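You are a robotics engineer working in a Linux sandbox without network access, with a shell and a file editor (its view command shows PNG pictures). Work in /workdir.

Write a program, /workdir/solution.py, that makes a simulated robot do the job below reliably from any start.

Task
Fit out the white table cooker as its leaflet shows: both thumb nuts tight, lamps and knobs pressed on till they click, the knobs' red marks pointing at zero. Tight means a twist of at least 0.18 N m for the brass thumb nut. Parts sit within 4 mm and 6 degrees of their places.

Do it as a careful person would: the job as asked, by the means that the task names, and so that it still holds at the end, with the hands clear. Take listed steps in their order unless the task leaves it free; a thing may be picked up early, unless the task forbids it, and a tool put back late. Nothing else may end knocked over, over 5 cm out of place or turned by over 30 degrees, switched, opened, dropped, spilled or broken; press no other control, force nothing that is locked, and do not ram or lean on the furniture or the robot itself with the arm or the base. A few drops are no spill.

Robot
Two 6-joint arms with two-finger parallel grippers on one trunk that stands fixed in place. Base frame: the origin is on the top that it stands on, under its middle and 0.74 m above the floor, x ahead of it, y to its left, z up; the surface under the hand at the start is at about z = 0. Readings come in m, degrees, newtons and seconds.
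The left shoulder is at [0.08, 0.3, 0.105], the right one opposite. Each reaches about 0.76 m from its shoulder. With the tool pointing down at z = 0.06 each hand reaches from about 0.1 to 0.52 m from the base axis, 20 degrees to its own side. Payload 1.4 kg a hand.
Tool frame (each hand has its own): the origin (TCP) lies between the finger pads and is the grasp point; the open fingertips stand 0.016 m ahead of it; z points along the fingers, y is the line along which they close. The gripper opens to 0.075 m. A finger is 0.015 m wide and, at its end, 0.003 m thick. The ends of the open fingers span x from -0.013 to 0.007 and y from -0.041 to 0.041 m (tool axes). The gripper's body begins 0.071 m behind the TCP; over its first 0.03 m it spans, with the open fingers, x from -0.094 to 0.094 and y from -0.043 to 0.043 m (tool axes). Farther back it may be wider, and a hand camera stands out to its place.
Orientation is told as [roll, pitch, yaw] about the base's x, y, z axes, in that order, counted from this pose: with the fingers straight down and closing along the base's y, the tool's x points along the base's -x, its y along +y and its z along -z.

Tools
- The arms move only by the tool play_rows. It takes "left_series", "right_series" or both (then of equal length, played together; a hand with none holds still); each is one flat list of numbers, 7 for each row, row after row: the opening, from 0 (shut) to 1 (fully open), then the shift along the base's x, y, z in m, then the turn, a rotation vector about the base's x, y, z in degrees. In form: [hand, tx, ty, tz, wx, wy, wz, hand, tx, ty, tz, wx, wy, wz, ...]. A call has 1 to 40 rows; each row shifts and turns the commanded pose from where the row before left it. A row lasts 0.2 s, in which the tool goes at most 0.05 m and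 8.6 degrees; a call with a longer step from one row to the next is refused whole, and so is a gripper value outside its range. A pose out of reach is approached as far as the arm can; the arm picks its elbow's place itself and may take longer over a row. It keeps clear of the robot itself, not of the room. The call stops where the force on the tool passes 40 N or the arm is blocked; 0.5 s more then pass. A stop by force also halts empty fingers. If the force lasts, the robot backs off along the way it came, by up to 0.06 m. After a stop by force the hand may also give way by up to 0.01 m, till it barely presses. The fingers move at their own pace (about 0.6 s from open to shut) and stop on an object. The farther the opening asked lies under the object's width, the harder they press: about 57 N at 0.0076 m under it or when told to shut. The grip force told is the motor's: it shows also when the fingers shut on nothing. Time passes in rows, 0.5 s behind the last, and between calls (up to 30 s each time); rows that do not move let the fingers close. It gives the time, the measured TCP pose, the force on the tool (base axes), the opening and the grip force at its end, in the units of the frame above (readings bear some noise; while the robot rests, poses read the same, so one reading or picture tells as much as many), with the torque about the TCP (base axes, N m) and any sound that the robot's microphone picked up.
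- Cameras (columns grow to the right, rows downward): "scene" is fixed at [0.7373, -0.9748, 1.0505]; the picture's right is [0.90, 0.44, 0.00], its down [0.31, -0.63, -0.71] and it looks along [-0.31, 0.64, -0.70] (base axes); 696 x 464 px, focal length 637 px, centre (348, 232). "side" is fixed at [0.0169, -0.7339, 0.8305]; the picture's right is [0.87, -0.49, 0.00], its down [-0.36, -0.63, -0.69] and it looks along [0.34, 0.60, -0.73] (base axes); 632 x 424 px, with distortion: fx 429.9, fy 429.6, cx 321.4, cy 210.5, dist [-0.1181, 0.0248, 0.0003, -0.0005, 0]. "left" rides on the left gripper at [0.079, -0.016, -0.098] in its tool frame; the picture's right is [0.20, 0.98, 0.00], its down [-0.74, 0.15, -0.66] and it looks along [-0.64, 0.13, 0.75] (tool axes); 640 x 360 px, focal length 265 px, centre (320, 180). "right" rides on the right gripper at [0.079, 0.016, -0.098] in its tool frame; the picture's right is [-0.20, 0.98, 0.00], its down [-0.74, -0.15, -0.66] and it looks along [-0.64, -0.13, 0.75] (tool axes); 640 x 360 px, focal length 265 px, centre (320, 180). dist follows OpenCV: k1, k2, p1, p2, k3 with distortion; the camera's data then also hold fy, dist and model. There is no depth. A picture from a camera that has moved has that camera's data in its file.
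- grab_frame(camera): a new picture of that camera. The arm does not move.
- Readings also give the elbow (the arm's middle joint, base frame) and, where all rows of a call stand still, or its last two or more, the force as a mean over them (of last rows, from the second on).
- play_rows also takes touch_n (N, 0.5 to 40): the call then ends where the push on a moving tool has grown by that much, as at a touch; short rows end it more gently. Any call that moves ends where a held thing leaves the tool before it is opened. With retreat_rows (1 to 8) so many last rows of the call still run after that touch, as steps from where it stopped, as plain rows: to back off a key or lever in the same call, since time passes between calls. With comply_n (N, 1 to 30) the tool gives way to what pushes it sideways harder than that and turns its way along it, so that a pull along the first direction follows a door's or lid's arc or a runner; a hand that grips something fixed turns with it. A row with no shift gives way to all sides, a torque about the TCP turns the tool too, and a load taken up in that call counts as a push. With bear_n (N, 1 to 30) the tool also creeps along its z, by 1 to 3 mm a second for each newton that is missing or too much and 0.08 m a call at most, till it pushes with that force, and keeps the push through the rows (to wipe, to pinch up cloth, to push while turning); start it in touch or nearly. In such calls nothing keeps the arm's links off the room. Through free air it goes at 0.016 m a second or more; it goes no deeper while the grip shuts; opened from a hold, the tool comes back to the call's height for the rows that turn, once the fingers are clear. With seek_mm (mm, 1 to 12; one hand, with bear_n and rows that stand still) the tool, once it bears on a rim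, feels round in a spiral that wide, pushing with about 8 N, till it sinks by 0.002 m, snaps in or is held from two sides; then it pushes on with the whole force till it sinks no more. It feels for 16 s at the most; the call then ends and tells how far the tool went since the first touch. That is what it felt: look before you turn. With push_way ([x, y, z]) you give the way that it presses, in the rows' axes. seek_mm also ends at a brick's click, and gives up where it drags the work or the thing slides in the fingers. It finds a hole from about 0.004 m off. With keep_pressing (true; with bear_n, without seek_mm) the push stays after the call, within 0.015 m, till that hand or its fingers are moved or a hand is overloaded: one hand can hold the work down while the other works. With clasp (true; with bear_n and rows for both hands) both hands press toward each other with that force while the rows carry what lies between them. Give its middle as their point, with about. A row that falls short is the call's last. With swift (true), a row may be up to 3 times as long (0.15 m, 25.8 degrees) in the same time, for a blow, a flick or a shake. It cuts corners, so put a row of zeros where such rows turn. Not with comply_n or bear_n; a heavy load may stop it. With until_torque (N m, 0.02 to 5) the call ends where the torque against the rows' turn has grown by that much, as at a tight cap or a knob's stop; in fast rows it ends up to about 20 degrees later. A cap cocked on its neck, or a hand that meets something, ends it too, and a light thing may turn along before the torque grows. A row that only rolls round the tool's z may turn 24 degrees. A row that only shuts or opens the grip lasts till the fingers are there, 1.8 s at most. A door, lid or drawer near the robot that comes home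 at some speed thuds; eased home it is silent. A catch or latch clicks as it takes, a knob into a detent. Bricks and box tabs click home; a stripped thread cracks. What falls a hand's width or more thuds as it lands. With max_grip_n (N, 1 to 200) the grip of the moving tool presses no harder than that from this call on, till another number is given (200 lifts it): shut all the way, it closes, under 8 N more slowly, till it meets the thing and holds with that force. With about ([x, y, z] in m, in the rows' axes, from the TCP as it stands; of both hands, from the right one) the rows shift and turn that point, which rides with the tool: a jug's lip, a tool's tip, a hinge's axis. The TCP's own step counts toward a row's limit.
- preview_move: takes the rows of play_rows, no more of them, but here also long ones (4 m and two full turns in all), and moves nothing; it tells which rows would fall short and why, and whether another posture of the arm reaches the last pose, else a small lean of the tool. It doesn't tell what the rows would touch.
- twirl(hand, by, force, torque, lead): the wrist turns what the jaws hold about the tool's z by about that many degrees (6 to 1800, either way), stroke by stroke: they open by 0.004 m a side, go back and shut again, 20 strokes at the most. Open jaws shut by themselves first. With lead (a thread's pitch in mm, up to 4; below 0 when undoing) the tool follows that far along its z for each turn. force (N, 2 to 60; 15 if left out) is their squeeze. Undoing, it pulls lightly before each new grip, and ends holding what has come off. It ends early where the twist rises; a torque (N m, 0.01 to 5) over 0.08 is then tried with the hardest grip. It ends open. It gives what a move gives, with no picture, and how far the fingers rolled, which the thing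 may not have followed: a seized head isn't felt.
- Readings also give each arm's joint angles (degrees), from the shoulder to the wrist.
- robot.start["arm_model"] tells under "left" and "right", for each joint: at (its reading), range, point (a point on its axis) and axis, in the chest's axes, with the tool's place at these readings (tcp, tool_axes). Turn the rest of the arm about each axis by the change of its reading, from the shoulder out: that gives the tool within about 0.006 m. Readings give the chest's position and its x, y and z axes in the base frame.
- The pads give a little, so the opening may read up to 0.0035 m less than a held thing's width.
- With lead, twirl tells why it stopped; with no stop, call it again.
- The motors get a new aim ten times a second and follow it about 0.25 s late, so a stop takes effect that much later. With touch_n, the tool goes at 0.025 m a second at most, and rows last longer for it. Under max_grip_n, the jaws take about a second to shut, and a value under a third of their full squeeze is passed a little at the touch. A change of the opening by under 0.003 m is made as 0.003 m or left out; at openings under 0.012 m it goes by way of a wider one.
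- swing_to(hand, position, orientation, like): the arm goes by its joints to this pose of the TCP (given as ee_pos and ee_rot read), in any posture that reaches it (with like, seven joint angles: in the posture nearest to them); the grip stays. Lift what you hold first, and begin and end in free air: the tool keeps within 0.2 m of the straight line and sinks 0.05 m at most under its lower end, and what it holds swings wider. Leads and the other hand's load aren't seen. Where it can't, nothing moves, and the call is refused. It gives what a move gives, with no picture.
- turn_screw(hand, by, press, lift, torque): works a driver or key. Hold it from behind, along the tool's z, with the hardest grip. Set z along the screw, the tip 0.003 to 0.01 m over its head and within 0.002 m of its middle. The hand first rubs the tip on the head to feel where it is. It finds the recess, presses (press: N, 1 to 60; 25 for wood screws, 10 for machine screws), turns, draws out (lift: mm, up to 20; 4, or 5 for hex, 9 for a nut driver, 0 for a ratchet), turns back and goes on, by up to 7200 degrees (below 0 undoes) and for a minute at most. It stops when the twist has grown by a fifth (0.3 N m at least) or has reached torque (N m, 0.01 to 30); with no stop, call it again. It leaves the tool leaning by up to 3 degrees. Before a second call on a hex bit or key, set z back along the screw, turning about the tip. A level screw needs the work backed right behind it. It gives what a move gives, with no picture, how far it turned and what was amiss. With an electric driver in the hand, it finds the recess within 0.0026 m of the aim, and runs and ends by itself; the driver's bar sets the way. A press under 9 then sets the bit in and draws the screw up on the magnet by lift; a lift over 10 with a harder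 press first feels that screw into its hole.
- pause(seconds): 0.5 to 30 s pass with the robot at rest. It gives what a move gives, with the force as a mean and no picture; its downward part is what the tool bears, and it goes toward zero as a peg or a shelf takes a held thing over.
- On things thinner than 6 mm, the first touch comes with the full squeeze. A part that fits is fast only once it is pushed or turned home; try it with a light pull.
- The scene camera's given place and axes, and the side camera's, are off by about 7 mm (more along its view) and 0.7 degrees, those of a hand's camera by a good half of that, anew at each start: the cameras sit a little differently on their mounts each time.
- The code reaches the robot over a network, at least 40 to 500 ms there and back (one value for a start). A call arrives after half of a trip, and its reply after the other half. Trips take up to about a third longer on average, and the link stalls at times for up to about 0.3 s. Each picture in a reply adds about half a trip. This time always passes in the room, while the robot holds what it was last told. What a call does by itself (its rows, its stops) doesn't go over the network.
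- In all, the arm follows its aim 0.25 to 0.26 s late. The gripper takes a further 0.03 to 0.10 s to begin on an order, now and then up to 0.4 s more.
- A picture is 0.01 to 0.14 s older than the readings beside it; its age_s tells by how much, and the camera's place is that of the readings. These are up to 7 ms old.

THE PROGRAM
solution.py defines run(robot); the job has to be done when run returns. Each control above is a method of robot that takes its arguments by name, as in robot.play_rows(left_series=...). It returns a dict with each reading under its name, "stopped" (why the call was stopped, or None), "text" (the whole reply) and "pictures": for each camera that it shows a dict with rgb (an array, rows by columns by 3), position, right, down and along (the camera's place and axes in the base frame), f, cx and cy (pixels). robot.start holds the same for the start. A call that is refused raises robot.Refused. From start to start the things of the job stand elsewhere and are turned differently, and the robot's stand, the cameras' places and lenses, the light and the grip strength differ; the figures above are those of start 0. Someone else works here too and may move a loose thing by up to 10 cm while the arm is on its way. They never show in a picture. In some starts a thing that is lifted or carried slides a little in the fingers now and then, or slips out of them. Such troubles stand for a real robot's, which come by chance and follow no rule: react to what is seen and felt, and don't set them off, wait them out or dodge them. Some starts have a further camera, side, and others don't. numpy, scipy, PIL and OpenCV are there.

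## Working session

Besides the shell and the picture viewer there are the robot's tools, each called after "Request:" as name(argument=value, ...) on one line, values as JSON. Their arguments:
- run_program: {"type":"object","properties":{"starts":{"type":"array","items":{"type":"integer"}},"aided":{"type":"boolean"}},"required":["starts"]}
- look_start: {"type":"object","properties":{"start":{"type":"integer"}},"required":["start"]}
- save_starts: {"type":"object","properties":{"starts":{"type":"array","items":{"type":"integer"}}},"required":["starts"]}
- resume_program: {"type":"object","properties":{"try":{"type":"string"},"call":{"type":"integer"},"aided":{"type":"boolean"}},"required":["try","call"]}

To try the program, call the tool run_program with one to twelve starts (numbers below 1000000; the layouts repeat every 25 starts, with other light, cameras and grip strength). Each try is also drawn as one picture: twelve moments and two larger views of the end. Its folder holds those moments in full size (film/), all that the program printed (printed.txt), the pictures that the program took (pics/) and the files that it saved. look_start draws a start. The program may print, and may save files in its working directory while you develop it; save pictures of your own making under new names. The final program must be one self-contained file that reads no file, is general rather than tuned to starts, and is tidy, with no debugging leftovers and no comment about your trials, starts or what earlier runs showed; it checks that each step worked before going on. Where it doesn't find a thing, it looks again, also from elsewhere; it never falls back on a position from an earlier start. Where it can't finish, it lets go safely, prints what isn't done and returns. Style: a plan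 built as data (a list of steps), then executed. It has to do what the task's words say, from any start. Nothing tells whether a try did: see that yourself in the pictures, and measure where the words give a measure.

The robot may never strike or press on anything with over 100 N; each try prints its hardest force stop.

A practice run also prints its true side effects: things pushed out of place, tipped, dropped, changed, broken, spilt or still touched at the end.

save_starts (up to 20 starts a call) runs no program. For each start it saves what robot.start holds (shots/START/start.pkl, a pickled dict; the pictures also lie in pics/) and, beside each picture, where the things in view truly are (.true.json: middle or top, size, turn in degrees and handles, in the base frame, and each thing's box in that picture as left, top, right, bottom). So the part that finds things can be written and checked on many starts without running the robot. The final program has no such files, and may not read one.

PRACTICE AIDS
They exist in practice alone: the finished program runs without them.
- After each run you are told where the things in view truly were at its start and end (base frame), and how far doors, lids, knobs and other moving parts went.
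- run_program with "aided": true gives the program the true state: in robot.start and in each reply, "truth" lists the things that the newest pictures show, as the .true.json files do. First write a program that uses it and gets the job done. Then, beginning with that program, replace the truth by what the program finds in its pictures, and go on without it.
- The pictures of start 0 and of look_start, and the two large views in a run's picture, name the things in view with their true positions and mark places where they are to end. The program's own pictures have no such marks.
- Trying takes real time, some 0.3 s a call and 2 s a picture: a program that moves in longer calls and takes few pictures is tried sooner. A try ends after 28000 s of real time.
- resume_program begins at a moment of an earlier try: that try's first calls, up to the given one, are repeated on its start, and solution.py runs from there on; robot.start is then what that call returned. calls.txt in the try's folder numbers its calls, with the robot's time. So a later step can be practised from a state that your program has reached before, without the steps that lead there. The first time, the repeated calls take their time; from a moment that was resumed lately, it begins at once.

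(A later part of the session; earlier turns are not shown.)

```bash
cd /workdir; cat src/k_job.py
```

```text
# ------------------------------------------------------------------------------------------------
# Taking things up and putting them down
# ------------------------------------------------------------------------------------------------

class Handler(Bench):

    def holder(self):
        return next((hand for hand in self.hands if hand.held), None)

    def recover(self):
        """After a trouble: frees fingers that grip a fitted part, and feels whether a carried one is still there."""
        for hand in self.hands:
            if hand.held:
                hand.set_opening(0, max_grip_n=hand.held.kind.squeeze)
                if hand.width < 3 * MM:
                    thing, hand.held = hand.held, None
                    print(f"the {thing.kind.name} has slipped out of the {hand.name} hand")
                    self.rescan(hand.tool[:2, 3], (0.13, 0.13))
            elif hand.opening == 0 and hand.width > 4 * MM:
                self.let_go(hand, hand.width)

    def fetch(self, slot, goal, stopovers):
        """Takes up a part for a slot, first of all one that lies in the pan. Gives the hand that holds it."""
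        def effort(thing):
            in_pan = np.all(np.abs(apply(inv(self.pan.pose), thing.middle)[:2]) < (0.14, 0.2))
            in_the_way = norm(thing.middle[:2] - goal[:2, 3]) < 2.5 * thing.kind.shape.reach
            return (norm(thing.middle - goal[:3, 3]) + (abs(thing.pose[2, 2]) < 0.99) + len(thing.failed_grasps)
                    - 1.5 * in_pan - 3 * (in_pan and in_the_way))

        thing = min(self.find(slot.kind), key=effort)
        if not thing.sure and abs(thing.pose[2, 2]) < 0.999:
            self.inspect(thing)
        planner = Planner(self.hands, slot, goal, Terrain(self.others(thing)))
        score, hand, grasp, width, play = planner.pick(thing.pose, thing.failed_grasps, stopovers)
        if score < -2 or len(thing.failed_grasps) > 3:
            thing.failed_grasps = [np.eye(4)]
            if thing.sure and not thing.kind.mass:
                self.nudge(thing)
            self.inspect(thing)
            raise Trouble(f"there is no room to take the {thing.kind.name}")
        terrain = self.make_way(hand)
        hand.opening = min((width + 2 * play) / hand.FULL_WIDTH, 1.0)
        hand.travel(backed(thing.pose @ grasp, HOVER), terrain, 15 * MM)
        self.refresh(hand, thing)
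        self.grip(hand, thing, grasp, width)
        return hand

    def touch(self, tips, terrain):
        """Brings shut fingertips over the first of some points, all of which they can reach. Gives hand and frame."""
        tools = np.array([fingers_down(tip, (0, -15, 15, -30)).reshape(-1, 4, 4) for tip in tips])
        quality = np.array([rate(hand, tools, 0, terrain, 0).min(0) - 0.4 * hand.arm.posture(tools[0])[:, 1]
                            for hand in self.hands])
        side, k = np.unravel_index(np.nanargmax(quality), quality.shape)
        if quality[side, k] < -2:
            raise Trouble("the fingertips cannot get there")
        hand = self.hands[side]
        hand.opening = 0.0
        hand.travel(shift(z=20 * MM) @ tools[0, k], self.make_way(hand), 10 * MM)
        return hand, tools[0, k]

    def nudge(self, thing):
        """Drags a thing a little way into the open, with the shut fingertips on top of it."""
        terrain, feet = Terrain(self.others(thing)), apply(thing.pose, thing.kind.feet)
        home = np.array([0.35, 0.3 * np.sign(thing.middle[1]), 0])

        def crowding(step):
            in_the_way = max((terrain.height(feet + share * step) - feet[:, 2]).max() for share in (0.3, 0.6, 1))
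            around = terrain.height(grid(thing.middle + step, (0.035, 0.035), 2 * MM)) - feet[:, 2].min()
            return 10 * max(in_the_way, 0) + np.abs(around).clip(0, 0.025).mean() + 0.03 * norm(thing.middle + step - home)

        step = min((rot(EZ * angle * DEG) @ EX * 22 * MM for angle in range(0, 360, 15)), key=crowding)
        top = np.r_[thing.middle[:2], Terrain([thing]).wide[terrain.cell(thing.middle)]]
        hand, tool = self.touch([top, top + step], terrain)
        hand.move(tool, heed=0)
        hand.push(3)
        hand.follow(hand.line(hand.tool, shift(*step) @ hand.tool), 0.15, heed=0, bear=3)
        hand.lift(HOVER)
        if TRACE: trace("nudged", thing.kind.name, step / MM)
        thing.pose = shift(*0.7 * step) @ thing.pose

    def refresh(self, hand, thing):
        """Takes a picture of a loose thing under the hand, and corrects its place by it."""
        others = self.others(thing)
        scene = Scene(hand.view(), others)
        firmness = firm_at(thing.kind, thing.pose, [3 * MM, 3 * MM, 0.3 * MM], [0.3 * DEG, 0.3 * DEG, 6 * DEG])
        fit = track(thing.kind, thing.pose, firmness, scene, others)
        if not fit or marks_belie(thing.kind, fit.pose, scene):
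            self.inspect(thing)
            raise Trouble(f"the {thing.kind.name} lay otherwise than it had seemed")
        thing.pose = fit.pose

    def grip(self, hand, thing, grasp, width):
        """Comes down round a thing, shuts the fingers and lifts it."""
        tool = thing.pose @ grasp
        thing.failed_grasps.append(tool)
        thing.sure = False
        for attempt in range(3):
            near = backed(tool, 22 * MM)
            hand.follow([*hand.line(hand.tool, near, 2), *hand.line(near, tool)])
            if TRACE: trace("grip off", mmdeg(gap(inv(tool) @ hand.tool, np.eye(4))))
            if np.all(np.abs((inv(tool) @ hand.tool)[:3, 3]) < (np.array([2, 2.5, 2]) + 0.5 * attempt) * MM):
                break
            hand.move(backed(hand.tool, HOVER), heed=0)
        else:
            raise Trouble(f"the fingers do not get down round the {thing.kind.name}")
        hand.set_opening(0, max_grip_n=thing.kind.squeeze)
        if TRACE: trace("width %.1f of %.1f force %.0f" % (hand.width / MM, width / MM, hand.reply[hand.name + "_grip_force"]), mmdeg(gap(inv(tool) @ hand.tool, np.eye(4))))
        if not -5 * MM < hand.width - width < 3 * MM:
            self.let_go(hand, max(width, hand.width))
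            self.inspect(thing)
            raise Trouble(f"the fingers did not shut on the {thing.kind.name} as they should")
        off = gap(inv(tool) @ hand.tool, np.eye(4)) * [1, 0, 1, 0, 1, thing.kind.is_round]
        hand.held, hand.held_width = thing, hand.width
        hand.in_hand = hand.as_gripped = inv(grasp @ moved(np.eye(4), off))
        self.things.remove(thing)
        thing.failed_grasps.pop()
        hand.lift(HOVER)
        self.see_held(hand, hand.view())

    def see_held(self, hand, view):
        """Learns from a picture how the hand holds its part. Tells whether it was to be seen."""
        kind, scene = hand.held.kind, Scene(view, self.things)
        pose = view.tool @ hand.as_gripped
        for looseness in (1, 3, 6):
            firmness = firm_in(view.tool, pose, np.array([1.5 * looseness, 0.4, looseness]) * MM,
                               np.array([1.5, 4 * looseness, 5 if kind.is_round else 1.5]) * DEG)
            fit = track(kind, pose, firmness, scene, self.things, expected=looseness == 1)
            if fit and (looseness == 1 or fit.merit > 0.5 and fit.count > 20):
                hand.in_hand = inv(view.tool) @ fit.pose
                if TRACE: trace("in hand", looseness, mmdeg(gap(hand.in_hand, hand.as_gripped)))
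                if looseness > 1:
                    hand.as_gripped = hand.in_hand
                return True
        return False

    def let_go(self, hand, width):
        """Opens the fingers just enough and draws them away."""
        if hand.held:
            hand.held.pose = hand.tool @ hand.in_hand
            self.things.append(hand.held)
        hand.held = None
        hand.set_opening(width + 7 * MM)
        away = backed(hand.tool, HOVER)
        try:
            hand.move(away, last=0.25, heed=0)
        except Trouble:
            hand.move(away, last=0.25, heed=0)

    def put_down(self, hand, planner):
        """Puts the part down where it can be taken in a better way, or else back where it was."""
        thing, grasp = hand.held, inv(hand.in_hand)
        quality, _, _, rest, release = planner.stopover(hand, grasp[None], np.array([hand.width]), np.ones(1))
        if TRACE: trace("stopover", quality, rest is not None and rest[:3, 3])
        if rest is None:
            rest = release = thing.pose
        hand.travel(shift(z=15 * MM) @ release @ grasp, self.make_way(hand), 15 * MM)
        hand.move(shift(z=-2.5 * MM) @ release @ grasp, heed=0)
        self.let_go(hand, hand.width)
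        thing.pose, thing.sure = rest, True
        self.refresh(hand, thing)


# ------------------------------------------------------------------------------------------------
# The job
# ------------------------------------------------------------------------------------------------

class Job(Handler):
    TRIES, DABS = 12, 32
    CLUTCH_GRIP, SEATED_TORQUE, TIGHT_TORQUE, WIDE = 13, 0.12, 0.48, 14 * MM
    PUSHES = (8, 0), (14, 0), (19, 0), (23, 0), (15, 3), (20, 5), (27, 0), (25, 6)

    def __init__(self, robot):
        super().__init__(robot)
        self.done, self.snaps_before = set(), 0

    @property
    def snaps(self):
        return sum(hand.snaps for hand in self.hands)

    def execute(self, plan):
        """Works on the first step that is not done, until all are or one has failed too often."""
        tries = collections.Counter()
        while self.open_steps(plan) and tries[self.open_steps(plan)[0]] < self.TRIES:
            step = action, *slots = self.open_steps(plan)[0]
            tries[step] += 1
            if TRACE: self.checkpoint(step, tries[step])
            try:
                self.recover()
                getattr(self, action)(*slots)
                self.done.add(step)
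            except (Trouble, ValueError, IndexError) as trouble:
                print(f"{describe(step)}: {trouble}")
                if TRACE: trace("TROUBLE", trouble, "" if isinstance(trouble, Trouble) else traceback.format_exc())

    def open_steps(self, plan):
        return [step for step in plan if step not in self.done]

    def leave(self):
        """Puts down what is still held and takes both hands clear."""
        for _ in range(3):
            try:
                self.recover()
                hand = self.holder()
                if hand:
                    slot = next(slot for _, slot, *_ in PLAN if slot.kind is hand.held.kind)
                    self.put_down(hand, self.planner(slot))
                for hand in self.hands:
                    hand.park(Terrain(self.things))
                return
            except Trouble as trouble:
                print(trouble)

    def part_in(self, slot):
        return next((thing for thing in self.things if slot and thing.slot is slot), None)

    def undo(self, slot, reason):
        """Counts a part as loose again, and its steps as not done."""
        thing = self.part_in(slot)
        thing.slot, thing.sure = None, False
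        self.done = {step for step in self.done if slot not in step}
        self.inspect(thing)
        raise Trouble(f"the {slot.name} {reason}")

    def goal(self, slot):
        """A part's place, shifted along with the part that it goes on."""
        goal, host = self.pan.pose @ slot.place, self.part_in(slot.host)
        if host:
            goal[:2, 3] = (host.pose @ inv(slot.host.place) @ slot.place)[:2, 3]
        return goal

    def planner(self, slot):
        return Planner(self.hands, slot, self.goal(slot), Terrain(self.things))

    def fit(self, slot):
        """Brings a part to its place, by way of the bench if it has to be held otherwise."""
        for stopovers in range(5):
            hand = self.holder() or self.fetch(slot, self.goal(slot), stopovers)
            planner = self.planner(slot)
            quality = planner.rate_goals(hand, inv(hand.in_hand)[None], hand.width)[:, 0]
            if TRACE: trace("goal quality", quality.max().round(2))
            if quality.max() > planner.enough - 0.4 * stopovers and abs(hand.width - hand.held_width) < 3 * MM:
                break
            self.put_down(hand, planner)
        else:
            raise Trouble("the part cannot be held as its place needs")
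        thing, (early, same) = hand.held, planner.endings[quality.argmax()]
        thing.pose, hand.in_hand, hand.as_gripped = (T @ inv(same) for T in (thing.pose, hand.in_hand, hand.as_gripped))
        above = shift(z=slot.engage + 20 * MM) @ self.goal(slot)
        hand.travel(above @ inv(hand.in_hand), self.make_way(hand), 15 * MM)
        self.snaps_before = self.snaps
        if not self.feel_in(hand, slot, early):
            thing.failed_grasps.append(thing.pose @ inv(hand.in_hand))
            self.put_down(hand, planner)
            self.inspect(thing)
            self.rescan(above[:2, 3], (0.08, 0.08), 3)
            raise Trouble("the part does not go into its place")
        self.let_go(hand, hand.width)
        thing.slot = slot
        self.confirm(slot, [hand.view()])

    def aim(self, hand, slot):
        """Takes a picture of the held part over its place, and gives the frame that the part is to reach."""
        view = hand.view()
        seen = self.sight_pan(view, [Thing(hand.held.kind, view.tool @ hand.in_hand)])
        self.see_held(hand, view)
        return seen @ self.goal(slot)

    def feel_in(self, hand, slot, early):
        """Dabs the held part at its place, here and there, until it goes in. Tells whether it did."""
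        kind, goal = hand.held.kind, self.aim(hand, slot)
        landings, drift, blocked, depth = [], np.zeros(3), 0, slot.engage - early
        for count in range(self.DABS):
            tip, mouth = hand.in_hand[:3, 3], shift(z=slot.engage) @ goal
            offset = next_offset([apply(tool, tip) - mouth[:3, 3] for tool in landings], slot.play)
            tool = shift(*offset - drift) @ mouth @ inv(hand.in_hand)
            away = apply(hand.tool, tip) - apply(tool, tip)
            if count == 0 or norm(away[:2]) > 4 * MM or away[2] < -3 * MM or norm(gap(hand.tool, tool)[3:5]) > 2 * DEG:
                hand.poise(tool, tip, 8 * MM)
                away[2] = 0
            hand.ease_off(tip, mouth[2, 3] + max(8 * MM, away[2] + 5 * MM))
            if TRACE: hover = apply(hand.tool, tip) - mouth[:3, 3]
            hand.dab(tool, tip, min(8 * MM, depth + 3 * MM), not kind.is_round or not kind.spins)
            rim = np.median([mouth[2, 3], *(apply(landing, tip)[2] for landing in landings)])
            if mouth[2, 3] - 3 * MM < apply(hand.tool, tip)[2] < rim - MM:
                hand.sink(tip, 4 * MM)
            landings.append(hand.tool)
            landed = apply(hand.tool, tip) - mouth[:3, 3]
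            if TRACE: trace("dab", count, "hover", (hover / MM).round(1), "aim", offset[:2] / MM, "landed", (landed / MM).round(1), (gap(hand.tool, tool)[3:] / DEG).round(1), hand.reply[hand.name + "_contact_force"])
            passed, blocked = landed[2] < -3 * MM, blocked + (landed[2] > 5.5 * MM)
            if passed:
                hand.move(shift(*landed[:2], early - 2.5 * MM) @ goal @ inv(hand.in_hand), heed=0)
            elif blocked > 4:
                break
            else:
                drift[:2] += (landed - offset)[:2].clip(-1.5 * MM, 1.5 * MM) * max(0.3, 1 / (count + 1.5))
            if passed or count % (2 if kind.mass else 6) == 0:
                goal = self.aim(hand, slot)
                high = (apply(hand.tool @ hand.in_hand, kind.feet) - apply(goal, kind.feet))[:, 2].max()
                if TRACE: trace("seen", mmdeg(gap(hand.tool @ hand.in_hand, goal)), "high %.1f early %.0f" % (high / MM, early / MM), "IN" * bool(high < early + depth / 2))
                if high < early + depth / 2:
                    return True
        return False

    def offset_in(self, slot, view, sunk):
        """How far from its place a view shows a fitted part; None if it does not show it there."""
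        thing, seen = self.part_in(slot), self.sight_pan(view)
        others, goal = self.others(thing), seen @ shift(z=-sunk) @ self.goal(slot)
        spread = np.array([0.8, 0.8, 2] if slot.travel else [3, 3, 0.2]) * MM
        twist = (12 if thing.kind is KNOB else 4) * DEG
        scene = Scene(view, others)
        fit = track(thing.kind, goal, firm_at(thing.kind, goal, spread, [0.3 * DEG, 0.3 * DEG, twist]), scene, others)
        if TRACE: trace("CHECK", slot.name, fit and mmdeg(gap(fit.pose, goal)))
        if not fit or marks_belie(thing.kind, fit.pose, scene):
            return None
        angle = mark_angle(view, fit.pose) if thing.kind is KNOB else 0.0
        if angle is None:
            return None
        fit.pose = fit.pose @ turn(EZ, angle)
        off = gap(fit.pose, goal)
        if norm(off[:2]) > 3 * MM or abs(off[2]) > 4 * MM or abs(off[5]) > 5 * DEG and not (thing.kind.spins or slot.host):
            return None
        thing.pose = inv(seen) @ fit.pose
        return off

    def confirm(self, slot, views, sunk=0.0):
        """Makes sure that a part sits in its slot, from these views or else from closer ones. Gives its offset."""
        points = apply(self.goal(slot), slot.kind.feet[::12] * [1, 1, 0] + slot.kind.height * EZ)
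        for closer in (False, True):
            views = self.look(points, 3, max(0.11, slot.kind.shape.reach)) if closer else views
            offsets = [off for off in (self.offset_in(slot, view, sunk) for view in views) if off is not None]
            if offsets:
                return np.median(offsets, 0)
        self.undo(slot, "does not sit in its place")

    def review(self, *slots):
        """Looks the fitted parts over once more."""
        for on_the_left in (False, True):
            own = [slot for slot in slots if (slot.place[1, 3] > 0) == on_the_left]
            views = self.look(np.array([apply(self.goal(slot), slot.kind.height * EZ) for slot in own]), 3, 0.14)
            for slot in own:
                self.confirm(slot, best_views(views, self.goal(slot)[:3, 3], 3, slot.kind.shape.reach), slot.travel)

    def press(self, slot):
        """Presses a part home with the shut fingertips, harder and harder and rocking it, until it snaps in."""
        thing = self.part_in(slot)
        for _ in range(2):
            top = apply(thing.pose, slot.kind.height * EZ)
            hand, tool = self.touch([top, top - 4 * MM * EZ], Terrain(self.others(thing)))
            tool = self.sight_pan(hand.view()) @ tool
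            hand.move(shift(z=-2 * MM) @ tool, heed=0)
            for force, rocking in self.PUSHES:
                hand.push(force, rocking)
                if TRACE: trace("push", force, rocking, mmdeg(gap(hand.tool, tool)), hand.reply[hand.name + "_contact_force"])
                if self.snaps > self.snaps_before:
                    break
            hand.push(1)
            hand.lift(HOVER)
            snapped = self.snaps > self.snaps_before
            self.confirm(slot, [hand.view()], slot.travel * snapped)
            if snapped:
                return
        self.undo(slot, "does not snap in")

    def straddle(self, slot, tip, share):
        """Lowers open fingers round a fitted round part, at some share of the longest stroke that turns it clockwise.

        Gives the hand and the postures of that stroke.
        """
        terrain, width = Terrain(self.others(self.part_in(slot))), slot.kind.widths[0]
        strokes = [(hand, tools[longest_run(rate(hand, tools, width, terrain, self.WIDE / 2, 10 * MM) > 0)])
                   for hand in self.hands for tools in fingers_down(tip, (0, -8, -16))]
        hand, tools = max(strokes, key=lambda stroke: len(stroke[1]) - 15 * tilt_of(stroke[1][:1]).sum())
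        first = int(share * len(tools))
        hand.opening = (width + self.WIDE) / hand.FULL_WIDTH
        hand.travel(shift(z=25 * MM) @ tools[first], self.make_way(hand), 10 * MM)
        tools = self.sight_pan(hand.view()) @ tools
        hand.move(tools[first])
        if TRACE: trace("straddle", hand.name, len(tools) * 5, "tilt %.0f" % (tilt_of(tools[0]) / DEG), mmdeg(gap(hand.tool, tools[first])))
        return hand, hand.arm.posture(tools, hand.way)

    def clasp(self, hand, slot, force):
        hand.set_opening(0, max_grip_n=force)
        if abs(hand.width - slot.kind.widths[0]) > 4 * MM:
            self.let_go(hand, slot.kind.widths[0])
            self.undo(slot, "is not between the fingers")

    def point(self, slot):
        """Turns a knob until its red mark points at zero."""
        for _ in range(5):
            off = self.confirm(slot, [], slot.travel * (("press", slot) in self.done))[5]
            if TRACE: trace("MARK OFF %.1f" % (off / DEG))
            if abs(off) < 2 * DEG:
                return
            axis = self.part_in(slot).pose[:3, 3]
            hand, _ = self.straddle(slot, axis + 6 * MM * EZ, 0.5)
            self.clasp(hand, slot, 15)
            if TRACE: before = hand.tool
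            hand.twist(hand.tool, -off)
            if TRACE: trace("turned", mmdeg(gap(hand.tool, before)), hand.torque)
            self.let_go(hand, hand.width + 4 * MM)
        self.undo(slot, "does not point at zero")

    def run_down(self, slot):
        """Spins a nut down its stud, with a grip so light that it slips once the nut is seated."""
        hand, stroke = self.straddle(slot, apply(self.goal(slot), (6 * MM - slot.travel) * EZ), 0)
        width = slot.kind.widths[0]
        for count in range(int(3600 * DEG / np.ptp(stroke[:, 5])) + 1):
            self.clasp(hand, slot, self.CLUTCH_GRIP)
            try:
                hand.follow(stroke, 1.25, heed=0, bear=2, until_torque=self.SEATED_TORQUE)
            except Trouble as stop:
                if TRACE: trace("STOP", stop, hand.reply[hand.name + "_moment"], hand.width)
                break
            if TRACE: trace("stroke", count, hand.reply[hand.name + "_moment"], hand.reply[hand.name + "_contact_force"], "grip", hand.reply[hand.name + "_grip_force"], mmdeg(gap(hand.tool, hand.arm.tool(stroke[-1], hand.way))))
            hand.set_opening(width + self.WIDE)
            hand.follow(stroke[::-1], 1.25)
        self.let_go(hand, width + 7 * MM)

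    def tighten(self, slot):
        """Twists a seated nut with a hard grip, a little at a time, until it resists enough."""
        hand, _ = self.straddle(slot, apply(self.goal(slot), (6 * MM - slot.travel) * EZ), 0.2)
        self.clasp(hand, slot, 200)
        start, angle = hand.tool, 0.0
        while angle < 64 * DEG and (angle < 8 * DEG or hand.torque < self.TIGHT_TORQUE):
            angle += 4 * DEG
            hand.twist(start, -angle)
            if TRACE: trace("twist", mmdeg(gap(hand.tool, start)), hand.reply[hand.name + "_moment"], hand.width)
        tight = hand.torque >= self.TIGHT_TORQUE
        hand.play([hand.idle])
        self.let_go(hand, slot.kind.widths[0] + 7 * MM)
        if not tight:
            self.done.discard(("run_down", slot))
            raise Trouble("the nut still turns")
        if self.confirm(slot, [], slot.travel)[2] > 2 * MM:
            raise Trouble("the nut is not down on the panel")


def describe(step):
    action, *slots = step
    return f"{action.replace('_', ' ')} {slots[0].name if len(slots) == 1 else 'the fitted parts'}"


def run(robot):
    job = Job(robot)
    for _ in range(3):
        try:
            job.survey()
            break
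        except Trouble as trouble:
            print(trouble)
    else:
        print("not done: the bench could not be surveyed, so nothing is fitted")
        return
    job.execute(PLAN)
    job.leave()
    for step in job.open_steps(PLAN):
        print("not done:", describe(step))
```

```bash
cd /workdir; cat src/g_hand.py; cat dev/q6.py
```

```text
# ------------------------------------------------------------------------------------------------
# Moving a hand
# ------------------------------------------------------------------------------------------------

class Trouble(Exception):
    """Something did not go as planned; what is known has been updated, and the step may be tried again."""


def gripper_points():
    """Points of the fingertips and of the rest of the hand; the last column tells with which finger they move."""
    tips, rest = [], []
    for z in (16, 13, 10, 7, 3, -1, -5, -10, -15, -20, -27, -34, -42, -50, -58, -66):
        front, back, thick, thin = (np.interp(-z, -FINGER[:, 0], FINGER[:, k]) for k in range(1, 5))
        for x in np.linspace(back, front, int((front - back) / (3.8 if z > -22 else 9)) + 2):
            for s, y in itertools.product((1, -1), (0, np.interp(x, (back, front), (thin, thick)) + 0.3)):
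                (tips if z > -22 else rest).append((x, s * y, z, s))
    rest += [(x, y, -69, 0) for x in np.linspace(-94, 24, 12) for y in np.linspace(-44, 44, 9)]
    rest += [(79 + x, y, -98 + z, 0) for x in (-15, 0, 15) for y in (-31, -16, 0, 16, 31) for z in (-14, 14)]
    rest += [(-44 + 50 * math.cos(a), 50 * math.sin(a), z, 0) for a in np.arange(12) * 30 * DEG for z in (-100, -170)]
    return np.array(tips) * [MM, MM, MM, 1], np.array(rest) * [MM, MM, MM, 1]


TIP_POINTS, BODY_POINTS = gripper_points()


def headroom(points, tools, widths, terrain, layer):
    """For each tool frame, the least height of these points of the hand above a layer of the terrain."""
    X = points[:, :3] @ np.swapaxes(tools[:, :3, :3], 1, 2) + tools[:, None, :3, 3]
    X += points[:, 3:] * (tools[:, :3, 1] * np.reshape(widths, (-1, 1)) / 2)[:, None]
    return (X[..., 2] - layer[terrain.cell(X)]).min(1)


class Hand:
    """Drives one arm in its joints, making up for their friction and their steady errors."""

    FRICTION = np.array([0.24, 0.62, 0.45, 0.36, 0.40, 0.38]) * DEG
    SPRINGS = np.array([80.0, 80, 80, 10, 10, 10])
    FULL_WIDTH = 75 * MM
    FARTHEST = 0.45

    def __init__(self, robot, name):
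        self.robot, self.name, self.side = robot, name, 1 if name == "left" else -1
        mount = inv(self.read_pose(robot.start)) @ camera_frame(robot.start["pictures"][name])
        self.arm, self.snaps = Arm([0.06, 0.3 * self.side, 0.105], mount), 0
        self.note(robot.start)
        self.sent, self.bias, self.way = self.q.copy(), np.zeros(6), np.zeros(6)
        self.opening, self.adrift = 1.0, True
        self.held = self.in_hand = self.as_gripped = self.held_width = None
        self.parked = False
        if TRACE: self.log = []

    def read_pose(self, reply):
        R = Rotation.from_euler("xyz", reply[self.name + "_ee_rot"], degrees=True).as_matrix()
        return frame(R @ DOWN, reply[self.name + "_ee_pos"])

    def note(self, reply):
        self.reply = reply
        self.q = self.arm.solve(self.read_pose(reply))
        self.width = reply[self.name + "_grip_width"]
        self.torque = reply[self.name + "_moment"][2]
        self.snaps += str(reply.get("heard")).count("snap") - str(reply.get("heard")).count("pop")
        if TRACE and reply.get("heard"): trace("HEARD", reply["heard"])

    @property
    def tool(self):
        return self.arm.tool(self.q, self.way)

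    def view(self):
        picture = self.robot.grab_frame(camera=self.name)["pictures"][self.name]
        return View(self.arm, picture, self.way, self.width)

    def lose_track(self):
        """After a stop, the commanded pose is only known to be near the measured one."""
        self.sent, self.adrift = self.q + self.bias, True

    def regain_track(self):
        """In free air: commands the present pose outright, so that the commanded pose is known again."""
        T = self.arm.chain(self.q + self.bias)[0]
        angles = Rotation.from_matrix(T[:3, :3] @ DOWN).as_euler("xyz", degrees=True)
        try:
            self.sent = self.q + self.bias
            self.note(self.robot.swing_to(hand=self.name, position=T[:3, 3].tolist(), orientation=angles.tolist(),
                                          like=list(self.reply[self.name + "_joint angles"])))
        except self.robot.Refused:
            pass
        self.adrift = False

    def play(self, aims, **options):
        """Plays a row for each aim of the motors, and more where a step is too long."""
        aims = np.clip(aims, JOINT_LOW - 1.5 * DEG, JOINT_HIGH + 1.5 * DEG)
        frames = self.arm.chain(np.array([self.sent, *aims]))[0]
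        rows = []
        for step in map(gap, frames[1:], frames):
            parts = int(max(norm(step[:3]) / 0.048, norm(step[3:]) / (8.3 * DEG))) + 1
            rows += [[self.opening, *step[:3] / parts, *step[3:] / DEG / parts]] * parts
        if not np.isfinite(rows).all():
            raise Trouble("a pose is out of reach")
        self.parked = False
        for first in range(0, len(rows), 40):
            try:
                self.note(self.robot.play_rows(**{self.name + "_series": np.ravel(rows[first:first + 40]).tolist()},
                                               **options))
                stopped = self.reply["stopped"]
            except self.robot.Refused as refusal:
                stopped = str(refusal)
            if stopped:
                self.lose_track()
                raise Trouble(f"the {self.name} arm was stopped: {stopped}")
        self.sent = aims[-1]

    def load(self, q, force, point=None):
        """How far the aims must lead the joints for the tool to exert a force at one of its points."""
        return force @ self.arm.jacobian(q, point)[:3] / self.SPRINGS

    def weight(self, q):
        if not self.held or not self.held.kind.mass:
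            return 0
        return self.load(q, 9.81 * self.held.kind.mass * EZ, apply(self.in_hand, self.held.kind.shape.middle))

    @property
    def idle(self):
        """The aims under which the joints stay where they are and the tool presses on nothing."""
        return self.q + self.bias + self.weight(self.q)

    def follow(self, path, pace=1.0, last=0.1, heed=1.2 * DEG, bear=0.0, **options):
        """Runs along postures, easing in and out and bearing down by some newtons.

        It learns from where it ends, unless a joint misses by more than heed, which is put down to a touch.
        """
        path = np.array([self.q, *path])
        frames = self.arm.chain(path)[0]
        steps = np.array(list(map(gap, frames[1:], frames))) if np.isfinite(path).all() else None
        if steps is None:
            raise Trouble("a pose is out of reach")
        sizes = np.maximum(np.linalg.norm(steps[:, :3], axis=1) / 0.036, np.linalg.norm(steps[:, 3:], axis=1) / 0.11)
        length = np.r_[0, np.cumsum(sizes + 1e-6)]
        marks, step = [length[-1]], last
        while marks[-1] > 0:
            marks.append(marks[-1] - step)
            step = min(pace, step + 0.25, 0.25 + 0.5 * marks[-1])
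        aims, trailing = [], self.q
        for mark in marks[-2::-1]:
            q = np.array([np.interp(mark, length, column) for column in path.T])
            trailing = trailing.clip(q - 0.1 * DEG, q + 0.1 * DEG)
            sense = (q - trailing) / (0.1 * DEG)
            self.way = np.where(np.abs(sense) > 0.9, np.sign(sense), self.way)
            aims.append(q + sense * self.FRICTION + self.bias + self.weight(q) + self.load(q, -bear * EZ))
        self.play(aims, **options)
        miss = path[-1] - self.q
        if TRACE: self.log.append((path[-1].copy(), miss.copy(), self.bias.copy(), sense.copy(), heed, last, path[-1] - path[0]))
        if np.abs(miss).max() < heed:
            self.bias = self.bias + miss - 0.65 * miss.clip(-0.35 * DEG, 0.35 * DEG)
        if np.abs(self.bias).max() > 2.5 * DEG:
            if TRACE: trace("BIAS RESET", self.bias / DEG)
            self.bias = np.zeros(6)
            self.lose_track()

    def line(self, start, end, count=8):
        """Postures along a straight line of the tool, without its start."""
        step = gap(end, start)
        return self.arm.posture(np.array([moved(start, step * (k + 1) / count) for k in range(count)]), self.way)

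    def rise(self, start, height):
        """Postures straight up from a tool frame, as far as the joints allow."""
        path = self.line(start, shift(z=height) @ start)
        return path[:np.argmin(np.r_[self.arm.room(path) > 0.5 * DEG, False])]

    def clearance(self, tools, terrain, width=None):
        """Least height of the hand, and of what it holds, above the terrain with its margins."""
        width = width or max(self.width, self.opening * self.FULL_WIDTH)
        room = headroom(np.vstack([TIP_POINTS[::3], BODY_POINTS]), tools, width, terrain, terrain.cruise)
        if not self.held:
            return room
        X = apply(self.in_hand, np.vstack([self.held.kind.skin[0], self.held.kind.shape.points[::8]]))
        return np.minimum(room, headroom(np.c_[X, X[:, 0] * 0], tools, width, terrain, terrain.wide))

    def arch(self, start, end, terrain, margin):
        """Postures from one to another, with the shoulder leaning back as far as it takes to pass over things."""
        share = np.r_[0, np.linspace(0, 1, 12 + int(np.abs(end - start).max() / (4 * DEG))), 1]
        path = start + (end - start) * share[:, None]
        if self.held:
            tools = self.arm.tool(path)
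            chord = tools[0, 0, 3] + (tools[-1, 0, 3] - tools[0, 0, 3]) * share
            tools[:, 0, 3] = np.minimum(tools[:, 0, 3], np.maximum(chord, self.FARTHEST))
            drawn_in = self.arm.posture(tools)
            path = np.where((self.arm.room(drawn_in) > 0)[:, None], drawn_in, path)
        for _ in range(12):
            tools = self.arm.tool(path)
            short = (margin - self.clearance(tools, terrain))[1:-1].clip(0, 0.03)
            if short.max() < 2 * MM:
                return path
            lever = np.linalg.norm(tools[1:-1, :2, 3] - self.arm.shoulder[:2], axis=1)
            back = ndimage.maximum_filter1d(short / np.maximum(lever, 0.2), 5)
            path[1:-1, 1] -= np.maximum(back, ndimage.uniform_filter1d(back, 7))
        return None

    def travel(self, goal, terrain, drop=0.0, margin=12 * MM, **options):
        """Goes up clear of things, over them, and straight down by drop to a tool frame."""
        here = self.tool
        low = margin - self.clearance(here[None], terrain)[0]
        if self.adrift:
            if low > 0:
                self.follow(self.rise(here, low + 5 * MM))
            self.regain_track()
            here, low = self.tool, 0
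        up = self.rise(here, low + 3 * MM) if low > 0 else np.zeros((0, 6))
        end = self.arm.posture(goal, self.way)
        drop = max(drop, margin + 3 * MM - self.clearance(goal[None], terrain)[0])
        down = np.vstack([self.rise(goal, drop)[::-1], end]) if drop > 0 else end[None]
        start = up[-1] if len(up) else self.q
        over = self.arch(start, down[0], terrain, margin)
        if over is None:
            halves = [self.arch(a, b, terrain, margin) for a, b in ((start, self.ready()), (self.ready(), down[0]))]
            if any(half is None for half in halves):
                raise Trouble("there is no free way for the arm")
            over = np.vstack(halves)
        self.follow(np.vstack([up, over, down]), heed=math.inf, **options)

    def move(self, goal, **options):
        self.follow(self.line(self.tool, goal), **options)

    def lift(self, height):
        """Goes straight up, out of touch with things."""
        path = self.rise(self.tool, height)
        if len(path):
            self.follow(path, last=0.25, heed=0)

    def park(self, terrain):
        if not self.parked:
            self.travel(self.arm.tool(self.ready(20)), terrain, last=0.3)
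            self.parked = True

    def ready(self, heading=0.0):
        return np.array([heading * self.side, 8, 0, -10, 0, 0]) * DEG

    def set_opening(self, width, **options):
        self.opening = float(np.clip(width / self.FULL_WIDTH, 0, 1))
        self.play([self.sent], **options)

    def push(self, force, rocking=0.0):
        """Builds up a downward force on the fingertips, and then lets a sideways one go twice round."""
        aim = self.idle + self.load(self.q, -force * EZ, FINGERTIP * EZ)
        ways = [rot(EZ * angle * DEG) @ EX for angle in range(0, 720, 30)] if rocking else []
        self.play([self.sent + (aim - self.sent) * share for share in (1 / 3, 2 / 3, 1)]
                  + [aim + self.load(self.q, rocking * way, FINGERTIP * EZ) for way in ways] + [aim])

    def twist(self, start, angle):
        """Turns the tool to an angle from a frame, about the upright between its fingertips."""
        about = shift(*apply(start, (FINGERTIP - 4 * MM) * EZ))
        self.move(about @ turn(EZ, angle) @ inv(about) @ start, heed=0)

    def lean_for(self, drop, point):
        """The turn of the shoulder alone that lowers a point of the tool by so much."""
        return np.eye(6)[1] * drop / -self.arm.slopes(self.q, self.way, point)[2, 1]

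    def poise(self, tool, point, height):
        """Comes down from above to where the shoulder alone would lower the tool by height to a frame."""
        poised = self.arm.tool(self.arm.posture(tool, self.way) - self.lean_for(height, point), self.way)
        top = shift(z=15 * MM) @ poised
        up = self.rise(self.tool, top[2, 3] - self.tool[2, 3]) if top[2, 3] > self.tool[2, 3] + 8 * MM else []
        self.follow([*up, *self.line(top, poised)])

    def ease_off(self, point, height):
        """Raises a point of the tool to a height by the shoulder alone, so that the other joints stay as they are."""
        aim = self.idle - np.eye(6)[1] * self.FRICTION
        for _ in range(4):
            short = height - apply(self.tool, point)[2]
            if short < 3 * MM:
                break
            aim = aim - self.lean_for(short, point)
            self.play([aim, aim])
            self.way[1] = -1

    def dab(self, tool, point, past, yaw_matters):
        """From just above a tool frame: shakes the wrist into line, then lowers the tool past it by the shoulder.

        The dying shake leaves the wrist's joints at their aims, where friction would stop them short.
        """
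        miss = np.r_[apply(tool, point) - apply(self.tool, point), gap(tool, self.tool)[3:]]
        weights = 1 / np.array([0.1 * MM, 0.1 * MM, 0.1 * MM, 2 * DEG, 2 * DEG, (0.2 if yaw_matters else 2) * DEG])
        wrist, shoulder = np.array([0, 0, 0, 1, 1, 1]), np.eye(6)[1]
        slopes = self.arm.slopes(self.q, self.way, point) * (wrist + shoulder)
        turns = np.linalg.lstsq(slopes * weights[:, None], miss * weights, rcond=None)[0]
        lined_up, lean = self.idle + turns * wrist, turns * shoulder + self.lean_for(past, point)
        self.play([lined_up + wrist * angle * DEG for angle in (1.3, -1.0, 0.75, -0.55, 0.35, -0.15)]
                  + [lined_up + shoulder * self.FRICTION + lean * share for share in (0.45, 0.75, 1)])
        self.way = self.way * (1 - wrist - shoulder) + shoulder

    def sink(self, point, depth):
        """Aims a point of the tool lower, by the shoulder alone."""
        self.play([self.sent + self.lean_for(depth, point)])

    def viewpoints(self, points, count, terrain, taken=(), nearest=0.13, margin=25 * MM, variety=0.0):
        """Tool frames from which these points are best told apart in depth, given the views already taken."""
        rng = np.random.default_rng(len(taken) + count)
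        n, mount = 2500, self.arm.mount
        tools = np.tile(np.eye(4), (n, 1, 1))
        tools[:, :3, :3] = (Rotation.from_rotvec(rng.normal(0, 0.3, (n, 3)) * [1, 1, 0]).as_matrix()
                            @ about_axis(2, rng.uniform(-math.pi, math.pi, n)) @ DOWN)
        sight = unit(np.c_[rng.uniform(-0.4, 0.4, n), rng.uniform(-0.35, -0.1, n), np.ones(n)])
        seen = apply(mount, sight * rng.uniform(nearest, nearest + 0.1, (n, 1)))
        tools[:, :3, 3] = points[rng.integers(len(points), size=n)] - np.einsum("nij,nj->ni", tools[:, :3, :3], seen)
        tools = tools[self.arm.room(self.arm.posture(tools)) > 3 * DEG][:500]
        tools = tools[self.clearance(tools, terrain, self.FULL_WIDTH) > margin][:250]
        cameras = np.array([view.frame for view in taken] + list(tools @ mount)).reshape(-1, 4, 4)
        sight = points - cameras[:, None, :3, 3]
        local = sight @ cameras[:, :3, :3]
        u, v = (local[..., k] / np.maximum(local[..., 2], 1e-3) for k in (0, 1))
        shown = (np.abs(u) < 1.05) & (v > -0.55) & (v < np.where(np.abs(u) < 0.75, 0.08, 0.5))
        rays = unit(sight)
        for back in (8, 16, 28, 45):
            X = points - rays * back * MM
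            shown &= X[..., 2] > terrain.height(X)
        weight = shown * np.abs(rays[..., 2]) / np.maximum(np.sum(sight ** 2, -1), nearest ** 2) ** 1.5 * 0.2 ** 3
        gain = weight[..., None, None] * (np.eye(3) - rays[..., :, None] * rays[..., None, :])
        known, gain = gain[:len(taken)].sum(0) + 0.08 * np.eye(3), gain[len(taken):]
        postures, chosen = self.arm.posture(tools), []
        for _ in range(min(count, len(tools))):
            before = np.array([self.q] + [view.q for view in taken] + list(postures[chosen]))
            novelty = np.linalg.norm((postures[:, None] - before) * [0.5, 0.5, 0.5, 1, 2, 0.4], axis=2).min(1)
            chosen.append(np.argmax(np.log(np.linalg.det(known + gain)).mean(1) + variety * novelty))
            known = known + gain[chosen[-1]]
        chosen.sort(key=lambda k: postures[k, 5] * np.sign(-self.q[5]))
        return list(tools[chosen])
# offline: plan things lying at random places, following stopovers. args: slot indices
from lib import *
import lib
rng=np.random.default_rng(int(sys.argv[1]))
for idx in map(int,sys.argv[2:]):
  slot=PLAN[idx][1];n=0;t0=time.time();hist=collections.Counter()
  for s in (100,101,102,103,104,105,106,107,108):
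      try: job,_=pickle.load(open('runs/022_start%d/ck_%02d.pkl'%(s,idx),'rb'))
      except Exception: continue
      for up in slot.kind.ups:
        things=[t for t in job.things if t.kind is not slot.kind or t.slot];ter=Terrain(things)
        while True:
            xy=np.array([rng.uniform(.17,.5),rng.choice([-1,1])*rng.uniform(.22,.5),0]);r=slot.kind.shape.reach*.8
            g=ter.height(grid(xy[:2],(r,r),.002))
            if np.ptp(g)<1e-4 and g.min()>-.001: break
        pose=shift(xy[0],xy[1],g.min())@slot.kind.resting(up,rng.uniform(0,6.3),rng.uniform(0,6.3)*slot.kind.is_round)
        out=[];ok=False
        for k in range(5):
            pl=Planner(job.hands,slot,job.goal(slot),ter)
            score,hand,grasp,width,play=pl.pick(pose,[],k)
            q=pl.rate_goals(hand,grasp[None],width).max()
            out.append('%s %.2f tilt %.0f q %.2f'%(hand.name[0],score,tilt_of(pose@grasp)/DEG,q))
            if score<-2: break
            if q>pl.enough-.4*k: ok=True;break
            pose=pl.stopover(hand,grasp[None],np.array([width]),np.ones(1))[3]
            if pose is None: break
        hist[k if ok else 'fail']+=1
        if not ok and pose is not None:
            tools=(pose@slot.kind.same)[:,None]@slot.kind.grasps
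            out.append(str([round(rate(h,tools,slot.kind.widths,ter).max(),2) for h in job.hands]))
            c=ter.cell(pose[:3,3]);im=cv2.applyColorMap((ter.top[max(c[0]-100,0):c[0]+100,max(c[1]-100,0):c[1]+100].clip(-.01,.05)*4000+40).astype(np.uint8),cv2.COLORMAP_JET)
            for p in apply(pose,slot.kind.feet): q_=ter.cell(p);im[q_[0]-max(c[0]-100,0),q_[1]-max(c[1]-100,0)]=255
            cv2.imwrite('/tmp/f_%d_%d_%d.png'%(idx,s,n),im);n+=1
        if not ok or k>2 or q<.3: print(s,slot.name,up.round(1),xy[:2].round(2),' -> '.join(out),flush=True)
  print('##',slot.name,dict(hist),'%.0f s'%(time.time()-t0),flush=True)
```

```bash
cd /workdir; cat src/j_job.py src/a_base.py
```

```text
# ------------------------------------------------------------------------------------------------
# Keeping track of the things
# ------------------------------------------------------------------------------------------------

class Bench:
    """The hands, what they know of the things on the bench, and their ways of looking."""

    def __init__(self, robot):
        self.hands = [Hand(robot, name) for name in HANDS[::-1]]
        self.things, self.pan = [], None

    def others(self, thing):
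        return [other for other in self.things if other is not thing]

    def loose(self):
        return [thing for thing in self.things if thing.kind in PARTS and not thing.slot]

    def missing(self):
        kinds = list(PARTS)
        for thing in self.things + [hand.held for hand in self.hands if hand.held]:
            if thing.kind in kinds:
                kinds.remove(thing.kind)
        return kinds

    def make_way(self, hand):
        """Parks the other hand, and gives the terrain."""
        terrain = Terrain(self.things)
        for other in self.hands:
            if other is not hand:
                other.park(terrain)
        return terrain

    def survey(self):
        """Finds the pan, calibrates both arms on it, and finds the bench, the boards and the parts."""
        self.things, self.pan = [], None
        unknown = Terrain([Thing(BENCH, shift(0.65, z=0.06)), Thing(STAND, np.eye(4))])
        for hand in self.hands:
            hand.park(unknown)
        views = {hand: self.calibrate(hand, unknown) for hand in self.hands}
        everything = sum(views.values(), [])
        pan = self.pan.pose
        self.things += [Thing(BENCH, find_front_edge(everything, pan)), Thing(STAND, self.hands[0].arm.base)]
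        for hand, kind in zip(self.hands, (RACK, BOARD)):
            pose = find_board(kind, views[hand][-7:], self.things, apply(pan, [-0.03, 0.335 * hand.side, 0]))
            if pose is not None:
                self.things.append(Thing(kind, pose))
        self.things += search(PARTS, everything, self.things, pan[:2, 3] - (0.03, 0), (0.23, 0.56))
        self.things += [Thing(REST, shift(*thing.pose[:2, 3]) @ turn(EZ, yaw_of(thing.pose)))
                        for thing in self.things if thing.kind is PANEL]
        if TRACE: self.views = everything; trace("missing", [k.name for k in self.missing()])

    def calibrate(self, hand, terrain):
        calibration, views = Calibration(hand.arm), []
        for x, y in ((0.33, 0.03), (0.33, 0.12), (0.25, 0.0), (0.42, 0.05), (0.33, -0.08)):
            centre = np.array([x, y * hand.side, 0])
            area = grid(centre, (0.14, 0.16), 0.04, 0.07).reshape(-1, 3)
            hand.travel(hand.viewpoints(area, 1, terrain, nearest=0.17, margin=0.05)[0], terrain, margin=0.04)
            views.append(hand.view())
            seen = calibration.find_pan(views[-1], centre)
            if seen is not None:
                break
        else:
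            raise Trouble("the cooker's pan is not to be found")
        if self.pan is None:
            self.pan = Thing(PAN, shift(*seen[:2, 3]) @ turn(EZ, yaw_of(seen)))
            self.things.append(self.pan)
        pan = self.pan.pose
        calibration.add(views[-1], pan, seen)
        bare = Terrain([Thing(BENCH, shift(0.65)), Thing(STAND, np.eye(4)), self.pan])
        bare.cruise = terrain.cruise
        areas = ((-0.04, 0.05), (0.2, 0.14), 7, 1.2), ((0, 0.36), (0.19, 0.15), 7, 0.0)
        for (x, y), half, count, variety in areas:
            area = grid(pan[:2, 3] + (x, y * hand.side), half, 0.03, 0.02).reshape(-1, 3)
            for k, tool in enumerate(hand.viewpoints(area, count, bare, views, 0.15, 0.03, variety)):
                hand.opening = (0.25, 0.6, 1.0)[k % 3] if y < 0.2 else 0.0
                hand.travel(tool, terrain, margin=0.025)
                views.append(hand.view())
                calibration.add(views[-1], pan)
        calibration.finish(views, pan)
        hand.park(terrain)
        return views

    def look(self, points, count, nearest=0.11, margin=12 * MM, taken=()):
        """Pictures of some points from several sides, taken by the nearer hand."""
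        hand = self.hands[int(points[:, 1].mean() > self.pan.pose[1, 3])]
        terrain, views = self.make_way(hand), []
        for tool in hand.viewpoints(points, count, terrain, taken, nearest, margin):
            hand.travel(tool, terrain, margin=margin, last=0.25)
            views.append(hand.view())
        return views

    def inspect(self, thing):
        """Looks closely at how a loose thing lies; forgets it if it is not there."""
        kind, others = thing.kind, self.others(thing)
        points = apply(thing.pose, kind.feet[::12])
        points[:, 2] = points[:, 2].max() + MM
        scenes = {view: Scene(view, others) for view in self.look(points, 3, max(0.11, kind.shape.reach))}
        found = identify([kind], thing.middle, scenes, others, Terrain(others), np.random.default_rng(0), thing.pose)
        if TRACE: trace("inspect", kind.name, found and (round(found.support, 2), mmdeg(gap(found.pose, thing.pose)), found.pose[2, :3]), [show(v, [found or thing]) for v in scenes])
        if not found:
            self.lost(thing)
        thing.pose, thing.sure = found.pose, True

    def lost(self, thing):
        """Forgets a thing and looks for it round where it was."""
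        self.things = self.others(thing)
        self.rescan(thing.middle[:2], (0.13, 0.13))
        raise Trouble(f"the {thing.kind.name} was not where it had been")

    def rescan(self, centre, half, count=6):
        """Looks over an area anew: checks the loose things known there and searches it for the missing ones."""
        terrain = Terrain(self.things)
        points = grid(centre, half, 0.025).reshape(-1, 3)
        points[:, 2] = terrain.near[terrain.cell(points)] + 8 * MM
        points = points[(points[:, 2] > 0) & (points[:, 2] < 0.08) & (points[:, 0] > 0.1)]
        if not len(points):
            return
        views = self.look(points, count, 0.14, 25 * MM)
        scenes = [Scene(view, [thing for thing in self.things if thing not in self.loose()]) for view in views]
        for thing in self.loose():
            gain, area = evidence(thing.kind, thing.pose[None], scenes)
            if area[0] > thing.kind.shape.reach ** 2 and gain[0] < 0.3 * area[0]:
                self.things.remove(thing)
        self.things += search(self.missing(), views, self.things, centre, half)
        if TRACE: trace("rescan", centre, "missing", [k.name for k in self.missing()], [show(v, self.loose(), False) for v in views])

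    def find(self, kind):
        """The loose things of a kind, after searching the whole bench if none is known."""
        for x, y in itertools.product((0.07, -0.13), (-0.36, 0.36, -0.12, 0.12)):
            if any(thing.kind is kind for thing in self.loose()):
                break
            self.rescan(self.pan.pose[:2, 3] + (x, y), (0.13, 0.17))
        things = [thing for thing in self.loose() if thing.kind is kind]
        if not things:
            raise Trouble(f"no {kind.name} is to be found")
        return things

    def sight_pan(self, view, held=()):
        """The move from where the cooker is believed to stand to where this view shows it."""
        pan = self.pan.pose
        firmness = firm_in(view.frame, pan, 1.2 * MM, 0.3 * DEG)
        around = among(self.others(self.pan) + list(held))
        fit = Fit(PAN.shape, pan, [view], firmness, (5, 3, 2, 2), around)
        if fit.support < 0.45 and fit.count > 60:
            firmness = firm_at(PAN, pan, [15 * MM, 15 * MM, MM], [0.3 * DEG, 0.3 * DEG, 3 * DEG])
            starts = [shift(*spot) @ pan for spot in grid((0, 0), (8 * MM, 8 * MM), 7.9 * MM).reshape(-1, 3)]
            wider = max((Fit(PAN.shape, start, [view], firmness, (12, 8, 5, 3, 2), around, pan) for start in starts),
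                        key=lambda fit: fit.support)
            if TRACE: trace("PAN WIDER sup %.2f -> %.2f" % (fit.support, wider.support), mmdeg(gap(wider.pose, pan)), show(view, [Thing(PAN, wider.pose)]))
            fit = wider if wider.support > max(fit.support + 0.15, 0.5) else fit
        if TRACE: trace("pan sup %.2f n %.0f" % (fit.support, fit.count), mmdeg(gap(fit.pose @ inv(pan) @ view.tool, view.tool)))
        return fit.pose @ inv(pan)
import collections
import itertools
import math

import cv2
import numpy as np
from scipy import ndimage
from scipy.spatial.transform import Rotation

cv2.setNumThreads(1)

MM = 0.001
DEG = math.pi / 180
EX, EY, EZ = np.eye(3)
HANDS = ("left", "right")
FAR = 9.0
TRACE = False


# ------------------------------------------------------------------------------------------------
# Frames
# ------------------------------------------------------------------------------------------------

def rot(w):
    """Rotation matrix of a rotation vector."""
    return cv2.Rodrigues(np.asarray(w, float))[0]


def rotvec(R):
    return Rotation.from_matrix(R[:3, :3]).as_rotvec()


def frame(R=None, p=(0, 0, 0)):
    T = np.eye(4)
    if R is not None:
        T[:3, :3] = R
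    T[:3, 3] = p
    return T


def shift(x=0.0, y=0.0, z=0.0):
    return frame(None, (x, y, z))


def turn(axis, angle):
    return frame(rot(np.asarray(axis, float) * angle))


def inv(T):
    return frame(T[:3, :3].T, -T[:3, :3].T @ T[:3, 3])


def apply(T, X):
    return np.asarray(X) @ T[:3, :3].T + T[:3, 3]


def unit(v):
    v = np.asarray(v, float)
    return v / np.maximum(np.linalg.norm(v, axis=-1, keepdims=True), 1e-12)


def norm(v):
    return float(np.linalg.norm(v))


def wrap(angle, period=2 * math.pi):
    return (angle + period / 2) % period - period / 2


def moved(T, step):
    """T shifted by step[:3] and turned about its own origin by step[3:], both in outer axes."""
    return frame(rot(step[3:]) @ T[:3, :3], T[:3, 3] + step[:3])


def gap(A, B):
    """The step that takes frame B to frame A."""
    return np.r_[A[:3, 3] - B[:3, 3], rotvec(A[:3, :3] @ B[:3, :3].T)]


def yaw_of(T):
    return math.atan2(T[1, 0] - T[0, 1], T[0, 0] + T[1, 1])


def angle_between(a, b):
    return math.atan2(norm(np.cross(a, b)), float(np.dot(a, b)))


def swing(a, b):
    """The shortest rotation that takes direction a to direction b."""
    axis = np.cross(a, b)
    if norm(axis) < 1e-9:
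        axis = np.cross(a, EX if abs(a[0]) < 0.9 else EY)
    return rot(unit(axis) * angle_between(a, b))


def stiffness(shift_sd, turn_sd):
    """Information matrix of a pose that is known within these deviations."""
    sd = np.r_[np.broadcast_to(shift_sd, 3), np.broadcast_to(turn_sd, 3)]
    return np.diag(sd ** -2.0)
```

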